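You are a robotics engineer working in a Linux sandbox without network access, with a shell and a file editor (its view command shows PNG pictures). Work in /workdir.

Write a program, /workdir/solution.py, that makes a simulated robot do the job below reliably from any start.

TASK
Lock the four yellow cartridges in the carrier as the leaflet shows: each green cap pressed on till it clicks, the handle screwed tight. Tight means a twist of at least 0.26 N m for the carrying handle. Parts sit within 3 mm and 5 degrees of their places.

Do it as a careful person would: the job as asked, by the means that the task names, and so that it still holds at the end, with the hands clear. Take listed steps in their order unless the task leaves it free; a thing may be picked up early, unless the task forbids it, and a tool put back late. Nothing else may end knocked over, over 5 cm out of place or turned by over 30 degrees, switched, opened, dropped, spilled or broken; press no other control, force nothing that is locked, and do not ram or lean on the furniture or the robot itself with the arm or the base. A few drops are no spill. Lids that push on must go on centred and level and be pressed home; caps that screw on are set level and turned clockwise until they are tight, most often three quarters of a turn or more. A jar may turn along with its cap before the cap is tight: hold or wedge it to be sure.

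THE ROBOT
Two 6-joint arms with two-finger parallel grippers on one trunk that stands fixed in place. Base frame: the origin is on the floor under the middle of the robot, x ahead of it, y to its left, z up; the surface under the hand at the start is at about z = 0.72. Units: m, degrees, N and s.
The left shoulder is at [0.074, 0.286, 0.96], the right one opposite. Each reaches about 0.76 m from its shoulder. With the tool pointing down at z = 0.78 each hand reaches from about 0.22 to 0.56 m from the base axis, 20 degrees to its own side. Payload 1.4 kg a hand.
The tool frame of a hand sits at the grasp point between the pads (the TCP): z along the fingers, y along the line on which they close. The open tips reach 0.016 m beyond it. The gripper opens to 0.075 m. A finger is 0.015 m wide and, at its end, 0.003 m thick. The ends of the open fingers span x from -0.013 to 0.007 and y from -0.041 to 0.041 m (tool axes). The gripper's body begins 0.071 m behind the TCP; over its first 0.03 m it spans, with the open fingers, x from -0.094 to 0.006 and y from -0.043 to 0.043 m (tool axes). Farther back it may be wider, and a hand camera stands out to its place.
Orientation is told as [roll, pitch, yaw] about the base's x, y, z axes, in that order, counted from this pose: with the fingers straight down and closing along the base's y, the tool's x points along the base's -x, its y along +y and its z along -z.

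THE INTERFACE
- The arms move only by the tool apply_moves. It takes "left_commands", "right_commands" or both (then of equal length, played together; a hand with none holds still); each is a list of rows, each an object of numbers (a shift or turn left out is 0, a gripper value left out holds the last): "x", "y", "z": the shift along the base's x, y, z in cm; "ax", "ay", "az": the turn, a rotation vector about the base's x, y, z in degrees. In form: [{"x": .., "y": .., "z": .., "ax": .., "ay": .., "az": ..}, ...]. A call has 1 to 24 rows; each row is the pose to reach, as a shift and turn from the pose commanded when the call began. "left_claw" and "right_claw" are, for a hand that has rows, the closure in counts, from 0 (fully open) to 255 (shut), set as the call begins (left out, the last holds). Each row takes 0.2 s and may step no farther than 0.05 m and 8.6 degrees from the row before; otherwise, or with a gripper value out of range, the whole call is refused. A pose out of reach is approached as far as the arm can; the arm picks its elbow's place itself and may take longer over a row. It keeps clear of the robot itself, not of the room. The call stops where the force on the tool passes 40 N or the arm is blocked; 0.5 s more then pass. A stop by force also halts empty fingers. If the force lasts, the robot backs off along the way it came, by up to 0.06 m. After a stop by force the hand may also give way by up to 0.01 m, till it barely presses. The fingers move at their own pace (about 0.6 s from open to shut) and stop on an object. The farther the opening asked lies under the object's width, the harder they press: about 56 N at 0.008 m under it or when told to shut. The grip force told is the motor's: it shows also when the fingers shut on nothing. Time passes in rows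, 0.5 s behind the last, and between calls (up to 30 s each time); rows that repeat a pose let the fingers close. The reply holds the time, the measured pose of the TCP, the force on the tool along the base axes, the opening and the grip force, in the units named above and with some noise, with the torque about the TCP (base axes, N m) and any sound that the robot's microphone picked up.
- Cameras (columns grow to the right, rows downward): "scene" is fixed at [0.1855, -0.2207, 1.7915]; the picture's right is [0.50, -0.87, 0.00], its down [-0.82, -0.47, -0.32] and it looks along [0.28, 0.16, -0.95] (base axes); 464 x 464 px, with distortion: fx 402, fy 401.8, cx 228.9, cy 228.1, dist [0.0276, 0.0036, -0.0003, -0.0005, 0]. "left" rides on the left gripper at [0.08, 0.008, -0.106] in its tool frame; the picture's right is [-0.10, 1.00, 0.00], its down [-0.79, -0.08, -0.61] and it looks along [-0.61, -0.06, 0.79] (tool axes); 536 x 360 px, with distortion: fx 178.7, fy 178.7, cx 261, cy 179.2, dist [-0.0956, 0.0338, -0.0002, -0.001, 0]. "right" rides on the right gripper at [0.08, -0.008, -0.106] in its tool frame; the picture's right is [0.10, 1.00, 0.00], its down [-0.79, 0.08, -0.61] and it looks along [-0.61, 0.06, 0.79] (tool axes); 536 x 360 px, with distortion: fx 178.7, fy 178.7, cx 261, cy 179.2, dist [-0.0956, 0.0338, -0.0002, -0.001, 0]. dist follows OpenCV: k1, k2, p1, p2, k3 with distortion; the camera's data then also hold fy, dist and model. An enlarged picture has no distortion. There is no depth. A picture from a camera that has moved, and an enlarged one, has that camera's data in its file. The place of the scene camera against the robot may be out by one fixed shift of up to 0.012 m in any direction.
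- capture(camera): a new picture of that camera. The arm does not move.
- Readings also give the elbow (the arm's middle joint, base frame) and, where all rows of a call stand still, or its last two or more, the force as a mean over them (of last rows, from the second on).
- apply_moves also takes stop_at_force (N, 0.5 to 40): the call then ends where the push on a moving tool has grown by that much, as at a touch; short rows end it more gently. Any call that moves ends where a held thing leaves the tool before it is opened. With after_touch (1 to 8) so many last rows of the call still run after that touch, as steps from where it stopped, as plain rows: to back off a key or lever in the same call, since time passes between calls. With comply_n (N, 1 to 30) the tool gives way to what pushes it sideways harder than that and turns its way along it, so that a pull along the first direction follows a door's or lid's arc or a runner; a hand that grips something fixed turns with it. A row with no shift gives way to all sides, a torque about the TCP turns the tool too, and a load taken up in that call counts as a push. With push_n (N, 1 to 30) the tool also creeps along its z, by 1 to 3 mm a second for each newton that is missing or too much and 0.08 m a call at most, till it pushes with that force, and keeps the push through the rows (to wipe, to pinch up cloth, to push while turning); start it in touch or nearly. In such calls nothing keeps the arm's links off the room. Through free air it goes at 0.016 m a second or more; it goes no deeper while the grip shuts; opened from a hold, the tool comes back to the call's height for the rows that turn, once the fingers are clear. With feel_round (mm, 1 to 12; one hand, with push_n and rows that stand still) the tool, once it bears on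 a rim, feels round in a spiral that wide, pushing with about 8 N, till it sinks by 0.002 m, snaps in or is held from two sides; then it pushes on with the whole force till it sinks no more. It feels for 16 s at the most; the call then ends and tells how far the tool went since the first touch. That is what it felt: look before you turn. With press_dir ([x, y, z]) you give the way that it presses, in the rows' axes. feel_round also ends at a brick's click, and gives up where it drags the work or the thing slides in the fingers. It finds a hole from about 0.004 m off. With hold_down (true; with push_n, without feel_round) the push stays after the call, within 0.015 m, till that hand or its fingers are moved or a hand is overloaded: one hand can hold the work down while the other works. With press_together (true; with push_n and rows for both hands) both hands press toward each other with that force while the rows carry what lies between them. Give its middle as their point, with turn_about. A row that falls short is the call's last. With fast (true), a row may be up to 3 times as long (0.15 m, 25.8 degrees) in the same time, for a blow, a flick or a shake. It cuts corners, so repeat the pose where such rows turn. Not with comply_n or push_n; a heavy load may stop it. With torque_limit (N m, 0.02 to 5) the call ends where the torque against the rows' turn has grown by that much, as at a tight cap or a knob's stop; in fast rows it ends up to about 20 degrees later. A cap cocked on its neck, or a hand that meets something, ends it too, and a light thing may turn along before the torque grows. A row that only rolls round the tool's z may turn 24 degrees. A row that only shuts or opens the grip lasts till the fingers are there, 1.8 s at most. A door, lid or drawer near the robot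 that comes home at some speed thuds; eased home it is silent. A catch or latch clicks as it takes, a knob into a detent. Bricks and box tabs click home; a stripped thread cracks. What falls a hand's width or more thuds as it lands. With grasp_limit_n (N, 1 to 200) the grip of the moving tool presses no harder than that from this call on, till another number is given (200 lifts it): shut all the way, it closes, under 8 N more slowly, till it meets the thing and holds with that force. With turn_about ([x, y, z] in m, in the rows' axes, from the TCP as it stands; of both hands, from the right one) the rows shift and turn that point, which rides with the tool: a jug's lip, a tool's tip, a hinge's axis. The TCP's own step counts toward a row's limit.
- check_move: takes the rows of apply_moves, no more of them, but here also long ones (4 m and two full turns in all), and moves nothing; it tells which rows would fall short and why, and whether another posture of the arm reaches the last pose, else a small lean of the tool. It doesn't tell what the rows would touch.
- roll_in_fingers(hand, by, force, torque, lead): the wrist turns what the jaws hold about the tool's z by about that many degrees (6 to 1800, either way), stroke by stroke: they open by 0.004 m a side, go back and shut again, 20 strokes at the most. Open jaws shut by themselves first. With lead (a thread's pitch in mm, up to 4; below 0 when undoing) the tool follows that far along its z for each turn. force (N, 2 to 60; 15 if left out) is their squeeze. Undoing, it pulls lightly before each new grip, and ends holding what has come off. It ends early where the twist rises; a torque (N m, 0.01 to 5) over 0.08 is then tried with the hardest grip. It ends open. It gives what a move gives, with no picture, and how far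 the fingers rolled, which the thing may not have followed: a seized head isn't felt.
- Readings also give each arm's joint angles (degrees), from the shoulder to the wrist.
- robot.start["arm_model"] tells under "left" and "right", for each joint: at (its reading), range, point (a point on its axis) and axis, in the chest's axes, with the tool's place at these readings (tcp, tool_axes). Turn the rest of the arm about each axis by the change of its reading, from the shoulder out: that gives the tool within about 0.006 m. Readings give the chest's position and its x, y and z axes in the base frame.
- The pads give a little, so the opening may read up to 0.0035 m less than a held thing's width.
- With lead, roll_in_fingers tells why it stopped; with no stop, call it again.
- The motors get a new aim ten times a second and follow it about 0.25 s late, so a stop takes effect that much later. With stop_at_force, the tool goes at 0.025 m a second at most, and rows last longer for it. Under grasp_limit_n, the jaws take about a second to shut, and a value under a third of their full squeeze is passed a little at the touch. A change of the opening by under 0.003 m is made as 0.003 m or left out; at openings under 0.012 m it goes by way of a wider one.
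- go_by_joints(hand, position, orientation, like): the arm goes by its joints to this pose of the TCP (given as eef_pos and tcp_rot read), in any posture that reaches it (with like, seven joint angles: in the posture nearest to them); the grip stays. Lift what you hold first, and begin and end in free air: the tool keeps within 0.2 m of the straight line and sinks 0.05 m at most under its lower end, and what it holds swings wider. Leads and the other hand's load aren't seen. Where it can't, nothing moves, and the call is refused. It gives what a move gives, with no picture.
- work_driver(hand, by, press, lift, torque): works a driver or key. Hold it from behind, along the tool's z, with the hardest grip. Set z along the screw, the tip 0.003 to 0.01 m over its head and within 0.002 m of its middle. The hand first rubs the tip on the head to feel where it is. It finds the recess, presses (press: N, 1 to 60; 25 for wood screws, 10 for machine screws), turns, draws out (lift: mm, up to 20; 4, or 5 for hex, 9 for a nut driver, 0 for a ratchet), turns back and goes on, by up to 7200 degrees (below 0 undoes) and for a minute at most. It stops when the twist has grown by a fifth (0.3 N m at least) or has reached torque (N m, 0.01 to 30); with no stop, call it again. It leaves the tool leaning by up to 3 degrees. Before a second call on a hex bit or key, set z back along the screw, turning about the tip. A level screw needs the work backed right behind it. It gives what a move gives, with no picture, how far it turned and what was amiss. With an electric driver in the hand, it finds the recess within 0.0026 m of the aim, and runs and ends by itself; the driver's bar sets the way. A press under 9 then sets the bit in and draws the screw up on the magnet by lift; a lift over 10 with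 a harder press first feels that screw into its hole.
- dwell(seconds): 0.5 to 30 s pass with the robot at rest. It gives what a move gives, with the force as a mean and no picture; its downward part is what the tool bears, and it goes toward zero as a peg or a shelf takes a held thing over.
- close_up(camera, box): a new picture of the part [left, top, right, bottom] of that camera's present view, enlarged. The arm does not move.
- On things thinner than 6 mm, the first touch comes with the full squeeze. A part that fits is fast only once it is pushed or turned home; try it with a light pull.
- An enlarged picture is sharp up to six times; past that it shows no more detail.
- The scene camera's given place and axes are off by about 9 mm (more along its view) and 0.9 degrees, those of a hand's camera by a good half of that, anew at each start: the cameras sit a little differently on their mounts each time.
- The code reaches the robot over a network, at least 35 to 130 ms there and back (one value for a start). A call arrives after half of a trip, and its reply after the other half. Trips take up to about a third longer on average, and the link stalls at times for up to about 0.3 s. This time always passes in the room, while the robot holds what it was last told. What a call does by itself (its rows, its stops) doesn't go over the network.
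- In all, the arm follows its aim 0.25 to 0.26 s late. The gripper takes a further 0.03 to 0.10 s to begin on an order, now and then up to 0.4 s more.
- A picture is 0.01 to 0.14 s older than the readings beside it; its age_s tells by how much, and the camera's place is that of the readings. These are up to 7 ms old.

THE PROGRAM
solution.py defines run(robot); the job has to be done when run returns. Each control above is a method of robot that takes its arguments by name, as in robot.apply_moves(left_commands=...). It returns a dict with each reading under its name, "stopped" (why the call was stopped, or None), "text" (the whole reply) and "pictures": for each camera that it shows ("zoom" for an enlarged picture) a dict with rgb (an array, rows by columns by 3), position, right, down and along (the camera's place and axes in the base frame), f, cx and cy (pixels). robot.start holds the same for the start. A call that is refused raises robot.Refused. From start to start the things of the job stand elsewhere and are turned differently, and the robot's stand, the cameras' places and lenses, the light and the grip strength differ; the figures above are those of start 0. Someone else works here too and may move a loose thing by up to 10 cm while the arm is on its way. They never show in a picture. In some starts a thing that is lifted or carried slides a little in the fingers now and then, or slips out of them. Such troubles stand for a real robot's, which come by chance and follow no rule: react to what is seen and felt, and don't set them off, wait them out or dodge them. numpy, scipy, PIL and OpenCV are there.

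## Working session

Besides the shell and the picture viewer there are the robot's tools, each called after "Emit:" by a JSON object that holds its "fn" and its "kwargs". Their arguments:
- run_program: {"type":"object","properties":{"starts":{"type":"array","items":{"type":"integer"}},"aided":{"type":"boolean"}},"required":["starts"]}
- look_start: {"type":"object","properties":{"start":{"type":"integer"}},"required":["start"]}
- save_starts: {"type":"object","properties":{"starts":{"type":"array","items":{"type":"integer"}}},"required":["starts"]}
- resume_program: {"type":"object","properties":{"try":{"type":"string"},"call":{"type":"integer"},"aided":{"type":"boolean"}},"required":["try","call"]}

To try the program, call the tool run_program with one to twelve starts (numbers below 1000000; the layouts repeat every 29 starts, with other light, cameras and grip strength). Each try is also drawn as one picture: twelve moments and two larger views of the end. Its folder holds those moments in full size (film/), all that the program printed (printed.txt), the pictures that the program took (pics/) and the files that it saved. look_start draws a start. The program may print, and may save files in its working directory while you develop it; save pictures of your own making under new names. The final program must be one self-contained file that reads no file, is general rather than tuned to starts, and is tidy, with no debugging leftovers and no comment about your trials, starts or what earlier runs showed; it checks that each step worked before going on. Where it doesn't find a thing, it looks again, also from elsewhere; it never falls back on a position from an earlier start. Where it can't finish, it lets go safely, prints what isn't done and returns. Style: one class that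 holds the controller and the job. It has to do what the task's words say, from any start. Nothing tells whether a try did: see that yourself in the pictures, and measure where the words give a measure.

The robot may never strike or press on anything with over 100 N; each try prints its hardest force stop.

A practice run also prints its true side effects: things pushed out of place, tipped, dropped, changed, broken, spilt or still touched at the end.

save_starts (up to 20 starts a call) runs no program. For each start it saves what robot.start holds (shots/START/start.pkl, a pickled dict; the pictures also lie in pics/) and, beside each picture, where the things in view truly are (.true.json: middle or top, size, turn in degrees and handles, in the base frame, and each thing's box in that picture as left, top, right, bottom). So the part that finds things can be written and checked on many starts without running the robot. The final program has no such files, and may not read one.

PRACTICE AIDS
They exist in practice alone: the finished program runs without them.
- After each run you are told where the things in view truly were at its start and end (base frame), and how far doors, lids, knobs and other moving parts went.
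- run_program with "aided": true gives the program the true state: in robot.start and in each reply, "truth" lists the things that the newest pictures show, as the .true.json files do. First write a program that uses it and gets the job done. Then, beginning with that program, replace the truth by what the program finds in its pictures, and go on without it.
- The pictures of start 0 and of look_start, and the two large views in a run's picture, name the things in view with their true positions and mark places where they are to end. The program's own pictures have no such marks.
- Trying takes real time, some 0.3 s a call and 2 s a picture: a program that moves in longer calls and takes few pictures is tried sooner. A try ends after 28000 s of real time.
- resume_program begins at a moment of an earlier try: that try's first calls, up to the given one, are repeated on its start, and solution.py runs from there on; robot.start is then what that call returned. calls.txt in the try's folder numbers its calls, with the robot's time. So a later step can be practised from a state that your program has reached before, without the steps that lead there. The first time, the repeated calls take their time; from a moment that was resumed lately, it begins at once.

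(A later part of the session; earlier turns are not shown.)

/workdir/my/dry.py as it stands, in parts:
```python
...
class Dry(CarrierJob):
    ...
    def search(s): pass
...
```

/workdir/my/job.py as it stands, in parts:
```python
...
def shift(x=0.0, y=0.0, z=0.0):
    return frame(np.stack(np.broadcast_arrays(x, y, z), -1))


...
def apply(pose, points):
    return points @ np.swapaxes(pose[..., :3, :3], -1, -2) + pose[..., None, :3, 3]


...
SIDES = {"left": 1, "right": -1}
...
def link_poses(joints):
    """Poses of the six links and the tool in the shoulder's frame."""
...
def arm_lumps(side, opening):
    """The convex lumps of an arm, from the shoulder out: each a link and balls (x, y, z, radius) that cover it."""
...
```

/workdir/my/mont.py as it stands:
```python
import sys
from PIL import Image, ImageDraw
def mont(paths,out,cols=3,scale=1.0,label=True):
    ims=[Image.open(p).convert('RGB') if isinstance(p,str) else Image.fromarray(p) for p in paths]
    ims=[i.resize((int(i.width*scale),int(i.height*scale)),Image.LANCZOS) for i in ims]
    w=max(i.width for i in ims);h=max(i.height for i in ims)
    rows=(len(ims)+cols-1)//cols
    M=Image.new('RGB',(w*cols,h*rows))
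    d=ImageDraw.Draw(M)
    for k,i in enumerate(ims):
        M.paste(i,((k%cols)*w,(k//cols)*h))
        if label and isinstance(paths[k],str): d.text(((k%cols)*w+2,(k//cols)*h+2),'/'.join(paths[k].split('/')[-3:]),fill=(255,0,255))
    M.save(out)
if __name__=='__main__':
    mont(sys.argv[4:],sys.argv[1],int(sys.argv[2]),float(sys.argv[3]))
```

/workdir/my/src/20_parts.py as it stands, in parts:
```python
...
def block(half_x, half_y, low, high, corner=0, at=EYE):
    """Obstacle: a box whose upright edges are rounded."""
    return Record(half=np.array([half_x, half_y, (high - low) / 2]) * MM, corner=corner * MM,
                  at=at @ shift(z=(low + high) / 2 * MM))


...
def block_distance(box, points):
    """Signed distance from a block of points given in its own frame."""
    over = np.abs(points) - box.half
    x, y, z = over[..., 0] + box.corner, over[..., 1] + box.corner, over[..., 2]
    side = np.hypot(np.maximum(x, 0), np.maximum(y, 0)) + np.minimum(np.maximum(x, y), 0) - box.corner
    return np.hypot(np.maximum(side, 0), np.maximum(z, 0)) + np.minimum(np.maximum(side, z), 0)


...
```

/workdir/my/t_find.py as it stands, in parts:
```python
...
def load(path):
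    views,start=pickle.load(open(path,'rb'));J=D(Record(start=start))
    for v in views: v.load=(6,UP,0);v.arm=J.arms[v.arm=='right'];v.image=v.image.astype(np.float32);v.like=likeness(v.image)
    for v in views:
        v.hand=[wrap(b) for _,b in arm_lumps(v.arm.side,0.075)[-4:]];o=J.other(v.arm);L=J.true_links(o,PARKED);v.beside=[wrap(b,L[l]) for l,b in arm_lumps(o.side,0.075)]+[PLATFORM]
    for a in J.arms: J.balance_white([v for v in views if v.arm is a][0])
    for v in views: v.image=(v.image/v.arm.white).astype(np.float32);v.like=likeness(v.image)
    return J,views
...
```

```bash
cd /workdir/my; cat src/80_job*; cat dev.py
```

```text
    # ------------------------------------------------------------ finding everything

    def survey(self):
        """Look over the table from above, find the parts and note what stands around them."""
        for arm in self.arms:
            self.balance_white(self.picture(arm))
            self.send(arm, self.true_joints(arm) + np.outer([0.3, 0.6, 1], [0, -5, -3, -6, 0, 0]) * DEG)
        self.furniture.append(block(600, 50, 0, 2000, at=shift(0.4, -0.52)))
        views = []
        for arm in self.arms:
            for joints in OUTLOOKS:
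                views += self.view_from(arm, joints * [arm.side, 1, 1, 1, arm.side, arm.side])
        if not self.find_carrier(views):
            for view in self.further_views(np.array([0.43, 0])):
                views.append(view)
                if self.find_carrier([view]):
                    break
            else:
                raise RuntimeError("the carrier can't be seen")
        self.board = self.carrier.pose @ shift(*BOARD_MIDDLE)
        self.find_all(views)
        self.refit(views)
        self.board = self.carrier.pose @ shift(*BOARD_MIDDLE)
        self.furnish()

    def ringed(self, pose, view):
        """A vote on whether a cartridge at this pose has its valve where a view shows rings, and not smooth steel."""
        pose = inv(self.camera(view)[0]) @ pose
        points = apply(pose, VALVE)
        pixels, fine = project(view, points)[None], MM * view.focal[0] / norm(points[0])
        light = np.log(view.image.sum(2) + 30)
        detail = np.abs(cv2.GaussianBlur(light, (0, 0), 0.3 * fine) - cv2.GaussianBlur(light, (0, 0), 2.5 * fine))
        seen = sample(self.uncovered(view, []), pixels, cv2.BORDER_CONSTANT)[0] * (cast([(pose, CARTRIDGE)], points)[0] > 0.99)
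        self.note("ringed", seen, sample(detail, pixels)[0], fine)
        return np.mean(seen * (2 * ramp(sample(detail, pixels)[0], 0.015, 0.06) - 1))

    def tell_ends(self, thing):
        """Look from close by which end of a lying cartridge is its top."""
        votes = 0
        for view in islice(self.further_views(self.middle(thing)[:2]), 3):
            self.absorb(view, self.things)
            view = [view, *self.enlarge(view.arm, [thing])][-1]
            votes += self.ringed(thing.pose, view) - self.ringed(thing.pose @ END_FOR_END, view)
            self.note("ends", thing, view, votes)
            if abs(votes) > 0.5:
                break
        self.rest(thing, thing.pose @ END_FOR_END if votes < 0 else thing.pose, 3)
        thing.told = True

    def furnish(self, daring=0):
        """Note what stands around the board. With daring, the ample room kept for the leaflet is cut down."""
        self.furniture = [Record(half=box.half, corner=box.corner, at=self.board @ box.at) for box in SURROUNDINGS]
        self.furniture[-1].at = shift(0.012 * daring, -0.022 * daring) @ self.furniture[-1].at

    def view_from(self, arm, joints):
        """A list with the view from these joint angles; empty if the arm can't get there."""
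        return [self.picture(arm)] if self.park(self.other(arm)) and self.travel(arm, joints) else []

    def further_views(self, centre):
        """Views of a spot on the table from several sides, then of other spots, the nearest first."""
        spots = np.array(list(product((0.28, 0.48, 0.66), (-0.38, -0.13, 0.13, 0.38))))
        ways = pointing(*np.array(list(product(range(-120, 121, 20), range(0, 61, 15)))).T * DEG)
        used = np.zeros((1, 3))
        for spot in [centre] * 3 + list(spots[np.argsort(norm(spots - centre, axis=1))]):
            tools = shift(*spot, BOARD_TOP) @ ways @ shift(-0.02, 0, -np.array([[0.24], [0.3], [0.38]]))
            tools = tools[tools[..., 2, 3] > 0.95]
            merits = []
            for arm in self.arms:
                joints = self.solve(arm, tools)
                fine = (self.room(arm, joints) > 0) & (self.clearance(arm, joints, self.obstacles(), other=PARKED) > 0.02)
                new = np.minimum(cdist(tools[:, :3, 3], used).min(1), 0.15)
                merits.append(np.where(fine, 2 * new - norm(tools[:, :3, 3] - [*spot, BOARD_TOP], axis=1), -np.inf))
            side, best = np.unravel_index(np.argmax(merits), np.shape(merits))
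            if np.isfinite(merits[side][best]):
                used = np.vstack([used, tools[best, :3, 3]])
                yield from self.view_from(self.arms[side], self.solve(self.arms[side], tools[best]))

    def search(self):
        """Look from more and more places until no part is lost."""
        zones = [box.at[:2, 3] for thing in self.lost for box in thing.zone]
        views = []
        for view in self.further_views(zones[0] if zones else self.board[:2, 3]):
            self.review(view)
            views.append(view)
            self.find_all(views[-3:])
            self.note("search", view)
            if not self.lost:
                break
        for thing in self.lost:
            thing.zone = []

    # ------------------------------------------------------------ the steps of the leaflet

    def of_kind(self, kind):
        return [thing for thing in self.things if thing.kind is kind]

    def loose(self, kind):
        return [thing for thing in self.of_kind(kind) if thing.seat is None]

    def free_seats(self, kind):
        return [seat for seat in kind.seats if all(thing.seat is not seat for thing in self.of_kind(kind))]

    def clear_the_way(self):
        """Move small parts away from the carrier that the hands couldn't get at once it is full."""
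        for thing in self.loose(CAP) + self.loose(HANDLE):
            if norm((self.pose(thing) - self.carrier.pose)[:2, 3]) < 0.25:
                things, furniture = self.things, self.furniture
                self.things = [other for other in things if other.kind is CAP or other is thing]
                self.furniture = furniture + [block(81, 81, 0, 30, 35, self.carrier.pose),
                                              block(75, 75, 0, 200, 20, self.carrier.pose)]
                later = self.efforts(thing, self.resting(thing.kind, self.pose(thing)))
                self.things = things
                stops = self.stops(thing) if (later + thing.kind.costs).min() > 3.5 else []
                self.furniture = furniture
                plan = self.plan(thing, stops) if stops else None
                if plan and plan.cost < np.inf:
                    self.take(plan)
                    self.set_aside(plan.arm, plan.goal)

    def set_aside(self, arm, *wanted):
        if not any(self.put_down(arm, stop) for stop in [*wanted, *self.stops(arm.held), arm.origin]):
            raise RuntimeError(f"no place to set the {arm.held.kind.name} down")

    def choose(self, kind, goals):
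        """The best first leg for bringing one of the loose parts of a kind to one of the goals."""
        if not self.loose(kind):
            raise RuntimeError(f"no {kind.name} can be seen")
        for thing in self.loose(CARTRIDGE):
            if lean(thing.pose) > 45 * DEG and not thing.told:
                self.tell_ends(thing)
        for daring in range(4):
            self.furnish(daring)
            plans = [self.plan(thing, goals) for thing in self.loose(kind)]
            if all(plan.cost > 7 for plan in plans):
                plans += [self.plan(thing, goals, self.stops(thing)) for thing in self.loose(kind)]
            plan = min(plans, key=lambda plan: plan.cost)
            if plan.cost < (np.inf if daring == 3 else 22):
                return plan
        for thing in self.loose(kind):
            self.lose(thing)
        raise RuntimeError(f"no {kind.name} can be grasped")

    def fetch(self, kind, seats):
        """Bring a loose part over one of the seats, grasping it anew on the way if need be."""
        for _ in range(4):
            goals = [self.seating(kind, seat) for seat in seats]
            plan = self.choose(kind, goals)
            self.take(plan)
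            if plan.goal.seat is None:
                self.set_aside(plan.arm, plan.goal)
                continue
            self.doubt(self.carrier, (0, 0, 0.5), (1, 1, 0))
            for goal in [plan.goal] + [goal for goal in goals if goal is not plan.goal]:
                spin = self.carry(plan.arm, goal)
                if spin is not None:
                    return plan.arm, goal.seat, spin
            self.set_aside(plan.arm)
        raise RuntimeError(f"the {kind.name} can't be brought to its seat")

    def fit(self, kind, seats):
        """Put one more part of a kind into one of the seats, and see that it sits there."""
        arm, seat, spin = self.fetch(kind, seats)
        if self.gone(self.carrier, arm.view):
            raise RuntimeError("the carrier isn't where it was")
        thing, grasp, self.clicked, self.screwed = arm.held, inv(arm.held.pose), False, 0
        self.sink(arm, seat @ spin)
        views = self.push_home(arm, seat @ spin)
        if kind is CARTRIDGE and (thing.pose - seat)[2, 3] > 5 * MM:
            self.grip(arm, thing, grasp, arm.width)
            views = self.push_home(arm, seat @ spin)
        if not self.sees(thing) and self.painted(thing, views[0])[0] < 0.6:
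            self.lose(thing)
            raise RuntimeError(f"the {kind.name} didn't stay in its seat")
        self.believe(thing, self.carrier, seat @ turn(Z, heading(thing.pose)), (0.3, 0.3, 1), (0.7, 0.7, 0.4))
        thing.seat = seat
        self.note("seated", thing)

    def push_home(self, arm, seat):
        """Bring the held thing, which has entered its seat, all the way down and let go of it. Gives views of it."""
        thing, pose = arm.held, self.carrier.pose @ seat
        if thing.kind is not CAP:
            self.descend(arm, pose)
        if thing.kind is CARTRIDGE or thing.kind is YOKE and self.height(arm, pose) > 3 * MM:
            down = 0
            for force in (10, 16, 22, 28, 34, 34):
                self.press(arm, pose, force)
                down += self.height(arm, pose) < 5.5 * MM
                if down == 2:
                    break
        self.doubt(self.carrier, (0, 0, 1), (2, 2, 0))
        self.believe(thing, self.carrier, seat, (0.5, 0.5, 3), (0.7, 0.7, 1))
        views = self.let_go(arm)
        self.reconsider(thing, views, (2, 2, 3), (1, 1, 6))
        return views

    def round_handle(self, handle, headings, tilt):
        """Poses of the tool at the handle's bar, with the fingers tilted toward these headings."""
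        return shift(*(self.pose(handle) @ BAR)[:3, 3]) @ pointing(headings, tilt) @ shift(z=-7 * MM)

    def choose_sweep(self, handle):
        """The arm, tilt and last heading that best allow quarter turns of the handle, and a bit more."""
        headings, sweeps = np.arange(-150, 151, 5) * DEG, []
        for arm, tilt in product(self.arms, np.array([40, 50, 60, 70]) * DEG):
            costs = self.effort(arm, self.round_handle(handle, headings, tilt), handle, EYE, FULL_OPENING)
            sweeps += [(costs[i:i + 24].mean() + 0.1 * tilt, arm, tilt, headings[i + 5]) for i in range(len(costs) - 23)]
        cost, *sweep = min(sweeps, key=lambda sweep: sweep[0])
        if cost == np.inf:
            raise RuntimeError("no arm can turn the handle")
        return sweep

    def swing(self, arm, handle, tilt, end, pace, **options):
        """Swing the hand round the stud to a heading. Gives the reason if it is stopped."""
        start = bearing(self.tool(arm))
        headings = np.linspace(start, end, int(abs(end - start) / pace) + 2)[1:]
        return self.send(arm, self.solve(arm, self.round_handle(handle, headings, tilt)), **options)

    def tighten(self, arm, handle, tilt):
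        """The last twist, made while pressing down so that the carrier doesn't turn along. True if it is tight."""
        axis = (inv(self.tool(arm)) @ self.pose(handle))[:3, 3]
        self.bear(arm, -1, axis)
        give = norm((self.command(arm, arm.joints) - arm.reading)[:3, 3])
        self.bear(arm, -min(10, 0.065 / give), axis)  # with more give the robot would stop as if blocked
        tight = False
        if not self.swing(arm, handle, tilt, bearing(self.tool(arm)), DEG, touching=True, step=0.008):
            stopped = self.swing(arm, handle, tilt, bearing(self.tool(arm)) - 22 * DEG, DEG,
                                 touching=True, torque_limit=TIGHT_TORQUE)
            tight = "torque" in (stopped or "") or self.reply[arm.name + "_wrist_torque"][2] > TIGHT_TORQUE
            self.note("tighten", arm, handle, stopped)
        self.bear(arm, 0)
        self.swing(arm, handle, tilt, bearing(self.tool(arm)), DEG, touching=True, step=0.02)
        return tight

    def screw_tight(self, handle):
        """Screw the handle down by quarter turns, holding its bar by the ends and by the sides in turn."""
        arm, tilt, end = self.choose_sweep(handle)
        jams = 0
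        for stroke in range(30):
            start = end + 5 * DEG + (heading(self.pose(handle)) - end - 5 * DEG) % (90 * DEG)
            if stroke == 0:
                self.approach(arm, handle, inv(self.pose(handle)) @ self.round_handle(handle, start, tilt), FULL_OPENING)
            else:
                self.swing(arm, handle, tilt, start, 7.5 * DEG)
                self.doubt(self.carrier, (0, 0, 1), (1, 1, 0))
                self.look(arm)
                goal = self.round_handle(handle, start, tilt)
                self.settle(arm, goal, goal[:3, 2], MM)
            self.fingers(arm, 0)
            start, gripped = bearing(self.tool(arm)), 14 * MM < arm.opening < 62 * MM
            stopped = gripped and self.swing(arm, handle, tilt, end, 5 * DEG, touching=True, torque_limit=SNUG_TORQUE)
            if stopped and self.screwed > 0.7 * THREAD_LENGTH:
                self.tight = self.tighten(arm, handle, tilt)
            self.note("stroke", arm, handle, stopped)
            now = bearing(self.tool(arm))
            self.screwed = min(THREAD_LENGTH, self.screwed + THREAD_PITCH * (start - now) / (360 * DEG))
            bar = now + round((heading(self.pose(handle)) - start) / (90 * DEG)) * 90 * DEG - heading(self.carrier.pose)
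            self.believe(handle, self.carrier, handle.seat @ shift(z=-self.screwed) @ turn(Z, bar), (0.2, 0.2, 3), (0.2, 0.2, 1))
            jams += bool(stopped)
            if self.tight or jams > 3 or not gripped:
                break
            self.fingers(arm, FULL_OPENING)
        self.draw_back(arm, handle, FULL_OPENING)
        self.look(arm, handle)
        if not gripped:
            self.lose(handle)
        if not self.tight:
            raise RuntimeError("the handle doesn't get tight")

    # ------------------------------------------------------------ the whole job

    def work(self):
        """Do whatever the leaflet still asks for, in its order."""
        if self.board is None:
            self.survey()
        for kind in LEAFLET:
            while self.free_seats(kind):
                if self.lost:
                    self.search()
                seats = self.free_seats(kind)
                if kind is CARTRIDGE:
                    self.clear_the_way()
                    seats = [seat for seat in seats if seat[0, 3] == seats[0][0, 3]]  # the far pockets first
                self.fit(kind, seats)
        self.screw_tight(*self.of_kind(HANDLE))

    def recover(self):
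        """After a setback, get the hands free and look again."""
        for arm in self.arms:
            if arm.held:
                self.hold_up(arm)
                self.glide(arm, shift(z=arm.held.kind.hover) @ self.tool(arm), 0.008, touching=True)
                self.inspect(arm)
                self.set_aside(arm)
            elif self.board is not None and np.abs(arm.joints - PARKED).max() > 4 * DEG:
                self.bear(arm, 0)
                self.look(arm)

    def undone(self):
        missing = [f"{len(self.free_seats(kind))} x {kind.name} not fitted" for kind in LEAFLET if self.free_seats(kind)]
        return missing + ([] if self.tight else ["handle not tight"])

    def attempt(self, *steps):
        try:
            for step in steps:
                step()
        except (RuntimeError, self.robot.Refused) as setback:
            print("Setback:", setback)
            self.note("setback")
            return False
        return True

    def finish(self):
        for arm in self.arms:
            self.park(arm)

    def run(self):
        if not (self.attempt(self.work) or any(self.attempt(self.recover, self.work) for _ in range(MOST_SETBACKS))):
            self.attempt(self.recover)
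        self.attempt(self.finish)
        print("Not done: " + ", ".join(self.undone()) if self.undone() else "Done: all parts fitted, handle tight.")


def run(robot):
    CarrierJob(robot).run()
from job import *
import job,pickle,time,os,sys
from mont import mont
np.set_printoptions(precision=1,suppress=True,linewidth=200)
NAMES={'carrier base':CARRIER,'yellow gas cartridge':CARTRIDGE,'yoke plate':YOKE,'green stem cap':CAP,'carrying handle':HANDLE}
KINDS={k.name:k for k in NAMES.values()}
CEN={'carrier':108,'cartridge':95.5,'yoke plate':13,'cap':9,'handle':24.5}
SKIP=('left_','right_','chest','text','pictures','time','truth','head pan')
def log(*a):
    with open('log.txt','a') as f: print(*a,file=f)
class Spy:
    quiet=False
    def __init__(s,r): s.r=r;s.start=r.start;s.Refused=r.Refused;s.calls=0;s.log=[];s.shots=[];s.truth=r.start.get('truth')
    def __getattr__(s,n):
        f=getattr(s.r,n)
        def g(**k):
            s.calls+=1;o=f(**k);s.log.append((n,k,{a:b for a,b in o.items() if a not in('pictures','text')}))
            if o.get('pictures'): s.shots.append(o['pictures'])
            if o.get('truth'): s.truth=o['truth']
            x={a:b for a,b in o.items() if not a.startswith(SKIP) and b is not None and a!='taken' and 'joints allow' not in a and 'an f, cx' not in a}
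            x={a:b for a,b in x.items() if not a.startswith(('stopped in','stops so'))}
            if s.quiet: x.pop('stopped',0)
            if x and n!='check_move': log(f'   !! #{s.calls}',x)
            return o
        return g
def overlay(J,v,scale=1,things=None):
    im=cv2.resize(np.clip(v.image,0,255).astype(np.uint8),None,fx=scale,fy=scale,interpolation=cv2.INTER_CUBIC)
    for s in J.sightings(v,J.things if things is None else things):
        for u in s.edges.pixels: cv2.circle(im,tuple(np.round((u*scale+(scale-1)/2)*16).astype(int)),12,(255,0,255),-1,cv2.LINE_AA,4)
    return im
class Dev(CarrierJob):
    most=5;pics=True;loud=True;keep=None
    def __init__(s,robot): super().__init__(Spy(robot))
    def err(s,t):
        """estimate minus truth, relative to the carrier, mm"""
        T=s.robot.truth or [];c=apply(s.pose(t),np.array([0,0,CEN[t.kind.name]/1000]))[0]
        b=[o for o in T if o['name']=='carrier base']
        if b and not hasattr(s,'b0'): s.b0=np.array(b[0]['centre'])
        if b: s.b0=np.array(b[0]['centre'])
        o=[o for o in T if NAMES.get(o['name']) is t.kind]
        if not o or not hasattr(s,'b0'): return '?'
        c=c-apply(s.pose(s.carrier),np.array([0,0,.108]))[0]+s.b0
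        o=min(o,key=lambda o:norm(c-o['centre']))
        return f"err{(c-o['centre'])*1000} true{(o['centre']-s.b0)*1000+[0,0,108-CEN[t.kind.name]]} tilt {lean(s.pose(t))/DEG:.1f}/{o['tilt']} yaw {o['yaw']}"
    def state(s,arm,tag='',goal=None):
        r=s.reply;n=arm.name;e='' if goal is None else f"miss{(s.tool(arm)-goal)[:3,3]*1000}"
        print(f"  #{s.robot.calls} t{r['time']:.0f} {tag} {e} F{np.array(r.get(n+'_mean force',r[n+'_ft_force']))} T{np.round(r[n+'_wrist_torque'],2).tolist()} w{arm.opening*1000:.1f} g{r[n+'_grasp_force']}")
    def true_of(s,t):
        c=apply(s.pose(t),np.array([0,0,CEN[t.kind.name]/1000]))[0]
        o=[o for o in s.robot.truth or [] if NAMES.get(o['name']) is t.kind]
        return min(o,key=lambda o:norm(c-o['centre'])) if o else None
    def note(s,w,*a):
        n=f"#{s.robot.calls} t{s.reply['time']:.0f}" if hasattr(s,'reply') else ''
        if w=='look':
            arm,things,views=a
            if s.pics:
                for i,v in enumerate(views): cv2.imwrite(f'o{s.robot.calls-len(views)+i+1:04d}.jpg',overlay(s,v)[...,::-1])
            log(f'  {n} look',*[f"{t.kind.name} m{-1 if t.match is None else t.match:.2f} p{s.painted(t,views[0])[0]:.2f} {s.err(t)}"+(f" hand{t.pose[:3,3]*1000}" if t is arm.held else '') for t in things],*[f'BAD {t.kind.name} {t.match:.2f}/{t.shown:.0f}/p{s.painted(t,views[0])[0]:.2f}' for t in s.things if t.match is not None and t.match<0.45 and t not in things and t.on is None])
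            for t in things:
                if t.kind is CARTRIDGE and t.on is None: s.ringed(t.pose,views[-1])
        elif w in('sink','sunk','press'):
            d=inv(frame(a[1][:3,3]))@s.pose(a[0].held);r=s.reply;m=a[0].name
            log(f"   {n} {w} at{d[:3,3]*1000} lean{d[:2,2]/DEG} F{np.array(r[m+'_ft_force'])}")
        elif w=='at grasp': log(f"  {n} at grasp miss{(s.tool(a[0])-a[2])[:3,3]*1000}")
        elif w=='plan':
            p=a[0];log(f"{n} PLAN {p.thing.kind.name} at{s.middle(p.thing)*1000} {p.arm.name} cost {p.cost:.1f} w{p.width*1000:.0f} tilt {180-lean(p.grasp)/DEG:.0f} -> {'seat' if p.goal.seat is not None else 'stop'}{p.goal.pose[:3,3]*1000} lean {lean(p.goal.pose)/DEG:.0f}")
        elif w=='seated': log(f"{n} SEATED {a[0].kind.name} {s.err(a[0])}");s.save(f'at{s.robot.calls:04d}')
        elif w in('stroke','tighten'):
            r=s.reply;m=a[0].name;log(f"  {n} {w} w{a[0].opening*1000:.1f} T{r[m+'_wrist_torque'][2]} F{r[m+'_ft_force']} {(a[2] or '')[:60]} {s.err(a[1])} car {[o['yaw'] for o in s.robot.truth or [] if 'base' in o['name']]}")
        elif w=='reconsider':
            if s.matched(a[0])>max(a[1]+.17,.5): log(f"  {n} RECONSIDERED {a[0].kind.name} {a[1]:.2f}->{s.matched(a[0]):.2f} {s.err(a[0])}")
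        elif w=='ringed':
            if a[0].any(): log(f"     ringed seen {a[0].mean():.2f} px/mm {a[2]:.1f} q",np.round(np.quantile(a[1][a[0]>0],[.1,.25,.5,.75,.9]),3).tolist())
        elif w=='ends':
            cv2.imwrite(f'o{s.robot.calls:04d}.jpg',overlay(s,a[1])[...,::-1]);log(f"  {n} ENDS votes {a[2]:.2f} axis{a[0].pose[:2,2]} {s.err(a[0])}")
        elif w=='peck': log(f"  {n} PECK aim{a[0]*1000} touched{a[1]*1000} h{a[2]*1000:.1f}")
        elif w=='rivals':
            if len(a[1])>1: log(f"  {n} rivals {a[0].kind.name}",[f'm{t.match:.2f} f{t.fill:.0f} ax{p[:2,2].round(1)}' for p,t in zip(a[1],a[2])])
        elif w=='gone': log(f"{n} GONE {a[0].kind.name} {a[0].match:.2f}/{a[0].shown:.0f} {s.err(a[0])}")
        elif w=='search':
            log(f"{n} SEARCH lost {[t.kind.name for t in s.lost]}");cv2.imwrite(f'o{s.robot.calls:04d}.jpg',overlay(s,a[0])[...,::-1])
        elif w=='setback': 
            log(f"{n} SETBACK",sys.exc_info()[1]);s.nset=getattr(s,'nset',0)+1
            if s.nset>s.most: raise SystemError('too many setbacks')
    def look(s,arm,*things):
        import io
        f=io.BytesIO();vs=[a.view for a in s.arms];idx=[(s.things+s.lost).index(t) for t in things]
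        for a in s.arms: a.view=None
        s.dump(f)
        for a,v in zip(s.arms,vs): a.view=v
        s.robot.shots=[];views=super().look(arm,*things)
        if s.keep_looks:
            sh=[{k:{**p,'rgb':cv2.imencode('.png',p['rgb'])[1]} for k,p in x.items()} for x in s.robot.shots]
            pickle.dump((f.getvalue(),arm.name,idx,sh,s.robot.truth),open(f'look{s.robot.calls:04d}.pkl','wb'))
        return views
    keep_looks=True
    def survey(s):
        super().survey();log('SURVEY',[t.kind.name for t in s.lost]);s.save(f'at{s.robot.calls:04d}')
    def save(s,name):
        s.dump(open(name+'.pkl','wb'));pickle.dump(s.robot.log,open('log.pkl','wb'));log('saved',name,'cpu',round(time.process_time()))
    def dump(s,f):
        s.at=s.robot.calls;d={k:v for k,v in s.__dict__.items() if k not in('robot','reply')}
        d['arms']=s.arms
        class P(pickle.Pickler):
            def persistent_id(_,o): return next((n for n,k in KINDS.items() if k is o),None) or next(((n,i) for n,k in KINDS.items() for i,x in enumerate(getattr(k,'seats',())) if x is o),None)
        P(f).dump(d);f.flush()
    def restore_from(s,path):
        class U(pickle.Unpickler):
            def persistent_load(_,n): return KINDS[n] if isinstance(n,str) else KINDS[n[0]].seats[n[1]]
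        s.__dict__.update(U(open(path,'rb') if isinstance(path,str) else path).load());s.robot.calls=s.at
        for a in s.arms:
            for k,v in dict(lag=0,origin=None).items(): a.__dict__.setdefault(k,v)
        s.__dict__.setdefault('tried',[])
        s.__dict__.setdefault('random',np.random.default_rng(0));return s
def offline(path):
    J=Dev.__new__(Dev);J.robot=Record(truth=None,calls=0);return J.restore_from(path)
```

```bash
cd /workdir/my; cat x_body.py; cat > t_body.py <<'E'
from dev import *
import collections
D=pickle.load(open('/workdir/runs/034_start3/body.pkl','rb'))
print(len(D))
c=collections.Counter()
import re
for n,t,j,g,txt in D:
    c[re.sub(r'[-\d.]+','#',txt)[:200]]+=1
for k,v in c.most_common(12): print(v,k)
E
python3 t_body.py
```

```text
import sys; sys.path.insert(0,'/workdir/my')
from dev import *
def run(robot):
    J=Dev(robot);rng=np.random.default_rng(0);out=[];J.furniture=[]
    while len(out)<500:
        arm=J.arms[len(out)%2]
        tool=shift(rng.uniform(0.14,0.3),rng.uniform(-0.35,0.35),rng.uniform(0.745,0.95))@pointing(rng.uniform(-150,150)*DEG,rng.uniform(-20,90)*DEG)
        q=joints_for(inv(arm.shoulder)@tool)
        if joint_room(q)<3*DEG or norm((arm.shoulder@link_poses(q)[6]-tool)[:3,3])>1e-4: continue
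        pts,rad=J.balls(arm,q[None],0.045);g=min((block_distance(b,apply(inv(b.at),pts[0]))-rad).min() for b in J.body[:3])
        if not -0.015<g<0.05: continue
        mid=shift(0.12,0,0.06)@tool
        rows=[dict(zip(("x","y","z","ax","ay","az"),np.r_[(p[:3,3]-arm.reading[:3,3])*100,untwist(p@inv(arm.reading))[:3]/DEG].tolist())) for p in (mid,tool)]
        r=robot.check_move(**{arm.name+'_commands':rows});out.append((arm.name,tool,q,g,r['text']))
        if len(out)<5: print(g,{k:v for k,v in r.items() if k!='pictures'})
    pickle.dump(out,open('body.pkl','wb'))
500
226 every row is in reach
51 left hand would fall short: row #, # (row #: the arm would meet the other arm; short by # m and # degrees; no clear posture reaches the last pose from here; it does with the tool turned by [#, #, #] d
46 right hand would fall short: row # (row #: the arm would meet the robot's body; short by # m and # degrees; no clear posture reaches the last pose from here; it does with the tool turned by [#, #, #] 
27 left hand would fall short: row #, # (row #: the arm would meet the other arm; short by # m and # degrees; another posture of the arm reaches the last pose)
26 left hand would fall short: row # (row #: the arm would meet the robot's body; short by # m and # degrees; no clear posture reaches the last pose from here; it does with the tool turned by [#, #, #] d
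25 left hand would fall short: row # (row #: the arm would meet the robot's body; short by # m and # degrees; no clear posture reaches the last pose from here)
24 right hand would fall short: row #, # (row #: the arm would meet the other arm; short by # m and # degrees; no clear posture reaches the last pose from here; it does with the tool turned by [#, #, #] 
22 left hand would fall short: row #, # (row #: the arm would meet the other arm; short by # m and # degrees; no clear posture reaches the last pose from here)
18 right hand would fall short: row # (row #: the arm would meet the robot's body; short by # m and # degrees; no clear posture reaches the last pose from here)
9 right hand would fall short: row #, # (row #: the arm would meet the other arm; short by # m and # degrees; another posture of the arm reaches the last pose)
8 right hand would fall short: row #, # (row #: the arm would meet the other arm; short by # m and # degrees; no clear posture reaches the last pose from here)
6 left hand would fall short: row # (row #: the arm would meet the other arm; short by # m and # degrees; another posture of the arm reaches the last pose)
```

```bash
cd /workdir/my; cat > t_body.py <<'E'
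from dev import *
import re
D=pickle.load(open('/workdir/runs/034_start3/body.pkl','rb'))
rows=[]
for n,t,q,g,txt in D:
    if 'other arm' in txt: continue
    bad="robot's body" in txt
    if not bad and 'every row' not in txt: print(txt[:200]);continue
    m=re.search(r'short by ([\d.]+) m',txt);sh=float(m.group(1)) if m else 0
    side=SIDES[n];links=shift(0.06,0.3*side,0.96)@link_poses(q)
    per=[]
    for link,balls in arm_lumps(side,0.075):
        p=apply(links[link],balls[:,:3]);r=balls[:,3]
        per.append(np.c_[p,r])
    rows.append((bad,sh,g,t,per,txt))
rows.sort(key=lambda r:r[2])
import collections
h=collections.Counter((int(r[2]*1000//5*5),r[0]) for r in rows)
for k in range(-15,50,5): print(k,'ok',h[k,False],'bad',h[k,True])
body=[block(300, 440, 805, 860, at=shift(-0.135)), block(300, 440, 0, 805, at=shift(-0.17))]
for bad,sh,g,t,per,txt in rows:
    if (bad and g>0.015) or (not bad and g<0.012):
        G=[[ (block_distance(b,apply(inv(b.at),p[:,:3]))-p[:,3]).min()*1000 for p in per] for b in body]
        G=np.array(G);b,l=np.unravel_index(G.argmin(),G.shape);p=per[l];i=(block_distance(body[b],apply(inv(body[b].at),p[:,:3]))-p[:,3]).argmin()
        print(bad,f'short {sh*1000:.0f} g {g*1000:.0f}',t[:3,3]*1000,'box',b,'lump',l,p[i]*1000,G.min(0).round())
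E
python3 t_body.py
```

```text
right hand would fall short: row 1, 2 (row 1: joint 4 at its end (1 is at the shoulder); short by 0.07 m and 37.0 degrees; no clear posture reaches the last pose from here; it does with the tool turne
right hand would fall short: row 1 (row 1: joint 4 at its end (1 is at the shoulder); short by 0.004 m and 3.0 degrees; another posture of the arm reaches the last pose)
left hand would fall short: row 1, 2 (row 1: joint 6 at its end (1 is at the shoulder); short by 0.002 m and 3.0 degrees; no clear posture reaches the last pose from here; it does with the tool turned
right hand would fall short: row 1, 2 (row 1: joint 4 at its end (1 is at the shoulder); short by 0.05 m and 4.0 degrees; no clear posture reaches the last pose from here; it does with the tool turned
right hand would fall short: row 1, 2 (row 1: joint 4 at its end (1 is at the shoulder); short by 0.113 m and 5.0 degrees; no clear posture reaches the last pose from here; it does with the tool turne
right hand would fall short: row 1, 2 (row 1: joint 4 at its end (1 is at the shoulder); short by 0.086 m and 7.0 degrees; another posture of the arm reaches the last pose)
right hand would fall short: row 1 (row 1: joint 4 at its end (1 is at the shoulder); short by 0.021 m and 14.0 degrees; another posture of the arm reaches the last pose)
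left hand would fall short: row 1, 2 (row 1: joint 4 at its end (1 is at the shoulder); short by 0.025 m and 14.0 degrees; another posture of the arm reaches the last pose)
-15 ok 0 bad 34
-10 ok 6 bad 18
-5 ok 6 bad 17
0 ok 12 bad 17
5 ok 16 bad 12
10 ok 19 bad 5
15 ok 24 bad 0
20 ok 38 bad 4
25 ok 21 bad 0
30 ok 18 bad 3
35 ok 25 bad 0
40 ok 15 bad 5
45 ok 26 bad 0
False short 0 g -10 [190.3   3.3 886.8] box 0 lump 3 [ 173.7 -142.6  867.4   21. ] [187. 147. 124. -10.  84.  54.  14.  66.]
False short 0 g -8 [286.9  52.3 837.2] box 0 lump 3 [154.4  -3.2 872.6  21. ] [179. 164. 118.  -8.  95.  67.  70. 102.]
False short 0 g -6 [ 270.6 -309.3  806.9] box 0 lump 3 [ 158.7 -378.6  874.4   21. ] [188. 153. 115.  -7.  86.  55.  56. 102.]
False short 0 g -6 [ 220.8 -290.3  837. ] box 0 lump 3 [ 148.1 -167.2  874.9   21. ] [184. 172. 104.  -6.  62.  26.  77.   3.]
False short 0 g -6 [155.  -58.9 946.6] box 0 lump 3 [ 52.9  20.7 874.9  21. ] [190. 138. 132.  -6. 113.  88.  81.  78.]
False short 0 g -5 [197.6 141.4 929.8] box 0 lump 3 [ 64.7 105.1 875.8  21. ] [174. 180. 129.  -5. 108.  81.  68.  72.]
False short 0 g -4 [262.  -92.  786.1] box 0 lump 3 [ 164.9 -156.3  877.2   21. ] [184. 151. 112.  -4.  86.  56.  55. 102.]
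False short 0 g -3 [262.2  35.9 780.6] box 0 lump 3 [165.5  91.8 877.4  21. ] [161. 158. 109.  -4.  88.  58. 108.  55.]
False short 0 g -3 [241.7 285.4 843.7] box 0 lump 7 [167.8 248.2 862.9   8. ] [188. 166.  98. 106.  45.  16.  60.  -4.]
False short 0 g -2 [231.4 229.8 749.2] box 0 lump 3 [184.2 148.6 863.5  21. ] [187. 116.  77.  -1.  53.  27.  14. 100.]
False short 0 g -1 [293.3 151.6 946. ] box 0 lump 3 [184.8  98.1 860.6  21. ] [171. 101. 114.  -1. 103.  91. 101. 124.]
False short 0 g -0 [ 178.9 -317.6  875.7] box 0 lump 6 [ 154.8 -286.4  860.7    1.6] [180. 221. 154. 116.  92.  77.  -1.  38.]
False short 0 g 0 [249.2  94.8 794.7] box 0 lump 7 [165.2  87.2 864.2  10.4] [184. 160. 104. 111.  50.  18.  51.  -6.]
False short 0 g 1 [216.2 108.9 946.4] box 0 lump 3 [170.  -15.7 881.   21. ] [190. 137. 139.   1. 118.  91.  80. 115.]
False short 0 g 1 [152.8  74.8 877.1] box 0 lump 6 [129.6 106.3 862.2   1.6] [186. 210. 152.  50.  94.  70.   1.  15.]
False short 0 g 1 [228.9 336.1 816.7] box 0 lump 3 [113.9 402.5 881.8  21. ] [180. 157. 101.   1.  57.  22.  58.  15.]
False short 0 g 2 [ 155.3 -197.1  879.3] box 0 lump 6 [ 157.1 -158.1  863.2    1.6] [190. 218. 150. 127.  88.  78.   2.   2.]
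False short 0 g 2 [236.4 302.1 857.1] box 0 lump 3 [123.2 210.5 883.1  21. ] [166. 180. 120.   2.  79.  44.  27.  78.]
False short 0 g 3 [251.7 282.3 783. ] box 0 lump 3 [169.2 353.  883.1  21. ] [190. 150. 112.   2.  80.  48. 101.  44.]
False short 0 g 3 [155.4  64.4 920.5] box 0 lump 3 [ 85.4 -60.9 883.8  21. ] [189. 159. 143.   3. 109.  80.  49.  57.]
False short 0 g 3 [192.3  65.6 786.7] box 0 lump 5 [181.   37.3 861.4  13. ] [183. 139.  78.  12.  35.   3.  25.   5.]
False short 0 g 3 [181.6  14.8 878.7] box 0 lump 7 [144.2   2.2 864.6   1.6] [188. 194. 148.  31.  93.  66.  55.   3.]
False short 0 g 4 [218.5  -7.  767.1] box 0 lump 3 [141.4 -52.8 884.6  21. ] [163. 136.  89.   4.  62.  31.  26.  67.]
False short 0 g 4 [282.1 249.4 849.9] box 0 lump 3 [177.2 348.6 881.6  21. ] [178. 169. 133.   4. 102.  67. 119.  60.]
False short 0 g 5 [157.1 -52.8 881.6] box 0 lump 6 [128.2 -79.2 866.6   1.6] [190. 224. 157. 105.  99.  76.   5.  14.]
False short 0 g 6 [151.1 -41.9 881.7] box 0 lump 6 [131.3  -8.1 867.1   1.6] [187. 210. 154.  45.  98.  72.   6.  14.]
False short 0 g 6 [179.9 199.6 882. ] box 0 lump 7 [144.9 182.  867.1   1.6] [186. 228. 160. 115.  98.  84.  45.   6.]
False short 0 g 6 [ 202.9 -267.   761.6] box 0 lump 3 [ 124.5 -262.7  886.8   21. ] [186. 133.  91.   6.  59.  31.  43.  29.]
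False short 0 g 6 [160.5 118.6 892.3] box 0 lump 3 [190.4 -24.7 869.6  21. ] [188. 151. 127.   6.  87.  58.  20.  37.]
False short 0 g 6 [271.9 277.6 813.3] box 0 lump 3 [192.2 155.  836.   21. ] [190. 151.  94.   6.  73.  44.  39. 122.]
False short 0 g 7 [214.6  48.6 860.2] box 0 lump 3 [ 74.9   8.4 887.5  21. ] [184. 183. 122.   6.  74.  45.  24.  39.]
False short 0 g 7 [156.5  71.3 882.7] box 0 lump 7 [126.1  46.4 868.2   1.6] [178. 206. 156.  45.  98.  73.  27.   7.]
False short 0 g 7 [ 191.8 -154.8  844.5] box 0 lump 7 [ 168.7 -188.3  856.6    2.9] [189. 195. 129.  66.  73.  46.  38.   1.]
False short 0 g 7 [207.4  81.9 858.7] box 0 lump 6 [165.6  75.1 860.6   2.9] [185.  95.  84.   7.  53.  18.  -2.  75.]
False short 0 g 8 [ 212.1 -192.2  839.3] box 0 lump 6 [ 166.2 -202.1  858.6    2.9] [188. 192. 126. 109.  63.  49.  -2.  50.]
False short 0 g 8 [158.3 -48.6 887. ] box 0 lump 3 [ 166.6 -196.5  888.3   21. ] [176. 176. 138.   7.  92.  63.  13.  34.]
False short 0 g 8 [ 286.5 -116.   933.4] box 0 lump 3 [ 149.3 -149.3  889.    21. ] [175. 169. 148.   8. 123. 100. 105. 116.]
False short 0 g 9 [224.3 227.8 770.3] box 0 lump 3 [154.6 280.4 889.5  21. ] [186. 142. 100.   9.  68.  35.  77.  28.]
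False short 0 g 9 [ 194.4 -349.8  843.9] box 0 lump 6 [ 167.8 -320.6  830.2    1.6] [190. 198. 137.  94.  79.  50.   1.  43.]
False short 0 g 10 [197.1  47.9 848.2] box 0 lump 6 [167.4  74.1 834.7   1.6] [187. 197. 139. 100.  82.  54.   1.  49.]
False short 0 g 10 [248.7  48.2 815.3] box 0 lump 6 [183.9  32.3 838.9  10.4] [175.  49.  39.  10.  24.  11.   9.  91.]
False short 0 g 11 [ 290.  -134.9  829. ] box 0 lump 3 [ 196.7 -247.3  852.6   21. ] [189. 138. 115.  11.  92.  61.  58. 128.]
False short 0 g 11 [188.9 184.5 885.2] box 0 lump 6 [163.8 214.3 869.1   1.6] [189. 226. 162. 138. 100.  83.   8.  44.]
False short 0 g 12 [ 191.2 -329.2  888.7] box 0 lump 7 [ 155.3 -313.8  872.7    1.6] [178. 214. 139. 136.  83.  67.  53.  11.]
True short 38 g 23 [ 145.5 -296.7  899.9] box 0 lump 6 [ 164.3 -261.9  884.8    1.6] [174. 241. 171. 142. 108. 100.  23.  23.]
True short 27 g 24 [209.5 285.5 831.4] box 0 lump 6 [190.5 324.8 860.9   6. ] [184. 183. 127.  53.  73.  40.  20.  49.]
True short 44 g 24 [ 148.1 -240.6  901.4] box 0 lump 7 [ 109.4 -247.4  885.9    1.6] [155. 235. 163. 150. 103.  90.  33.  24.]
True short 34 g 25 [202.8 180.8 881.7] box 0 lump 7 [182.3 147.4 866.4   1.6] [173. 222. 164.  74. 105.  79.  58.  17.]
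True short 11 g 31 [ 158.7 -321.4  907.8] box 0 lump 7 [ 152.3 -360.3  892.1    1.6] [186. 248. 179. 157. 116. 106.  31.  31.]
True short 41 g 32 [ 196.9 -181.5  900.6] box 0 lump 6 [ 178.7 -147.   885.5    1.6] [162. 236. 179.  83. 121.  96.  27.  59.]
True short 6 g 34 [206.7 224.4 923. ] box 0 lump 3 [115.3 340.3 914.8  21. ] [108. 211. 166.  34. 124.  95.  90.  53.]
True short 44 g 41 [158.4 308.  917.6] box 0 lump 7 [149.8 269.7 902.5   1.6] [122. 253. 195. 100. 135. 113.  42.  41.]
True short 23 g 41 [ 146.9 -231.5  918.1] box 0 lump 6 [ 108.  -229.   902.8    1.6] [151. 264. 196. 118. 136. 117.  41.  46.]
True short 24 g 44 [261.8 293.8 948.6] box 0 lump 3 [119.  263.4 924.4  21. ] [110. 209. 181.  43. 146. 117. 112. 124.]
True short 11 g 44 [ 185.4 -224.   919.8] box 0 lump 6 [ 157.4 -196.3  905.6    1.6] [128. 241. 188.  74. 134. 107.  44.  70.]
True short 34 g 45 [151.9 284.  921.2] box 0 lump 7 [115.7 298.5 906.2   1.6] [154. 266. 195. 152. 133. 123.  50.  45.]
```

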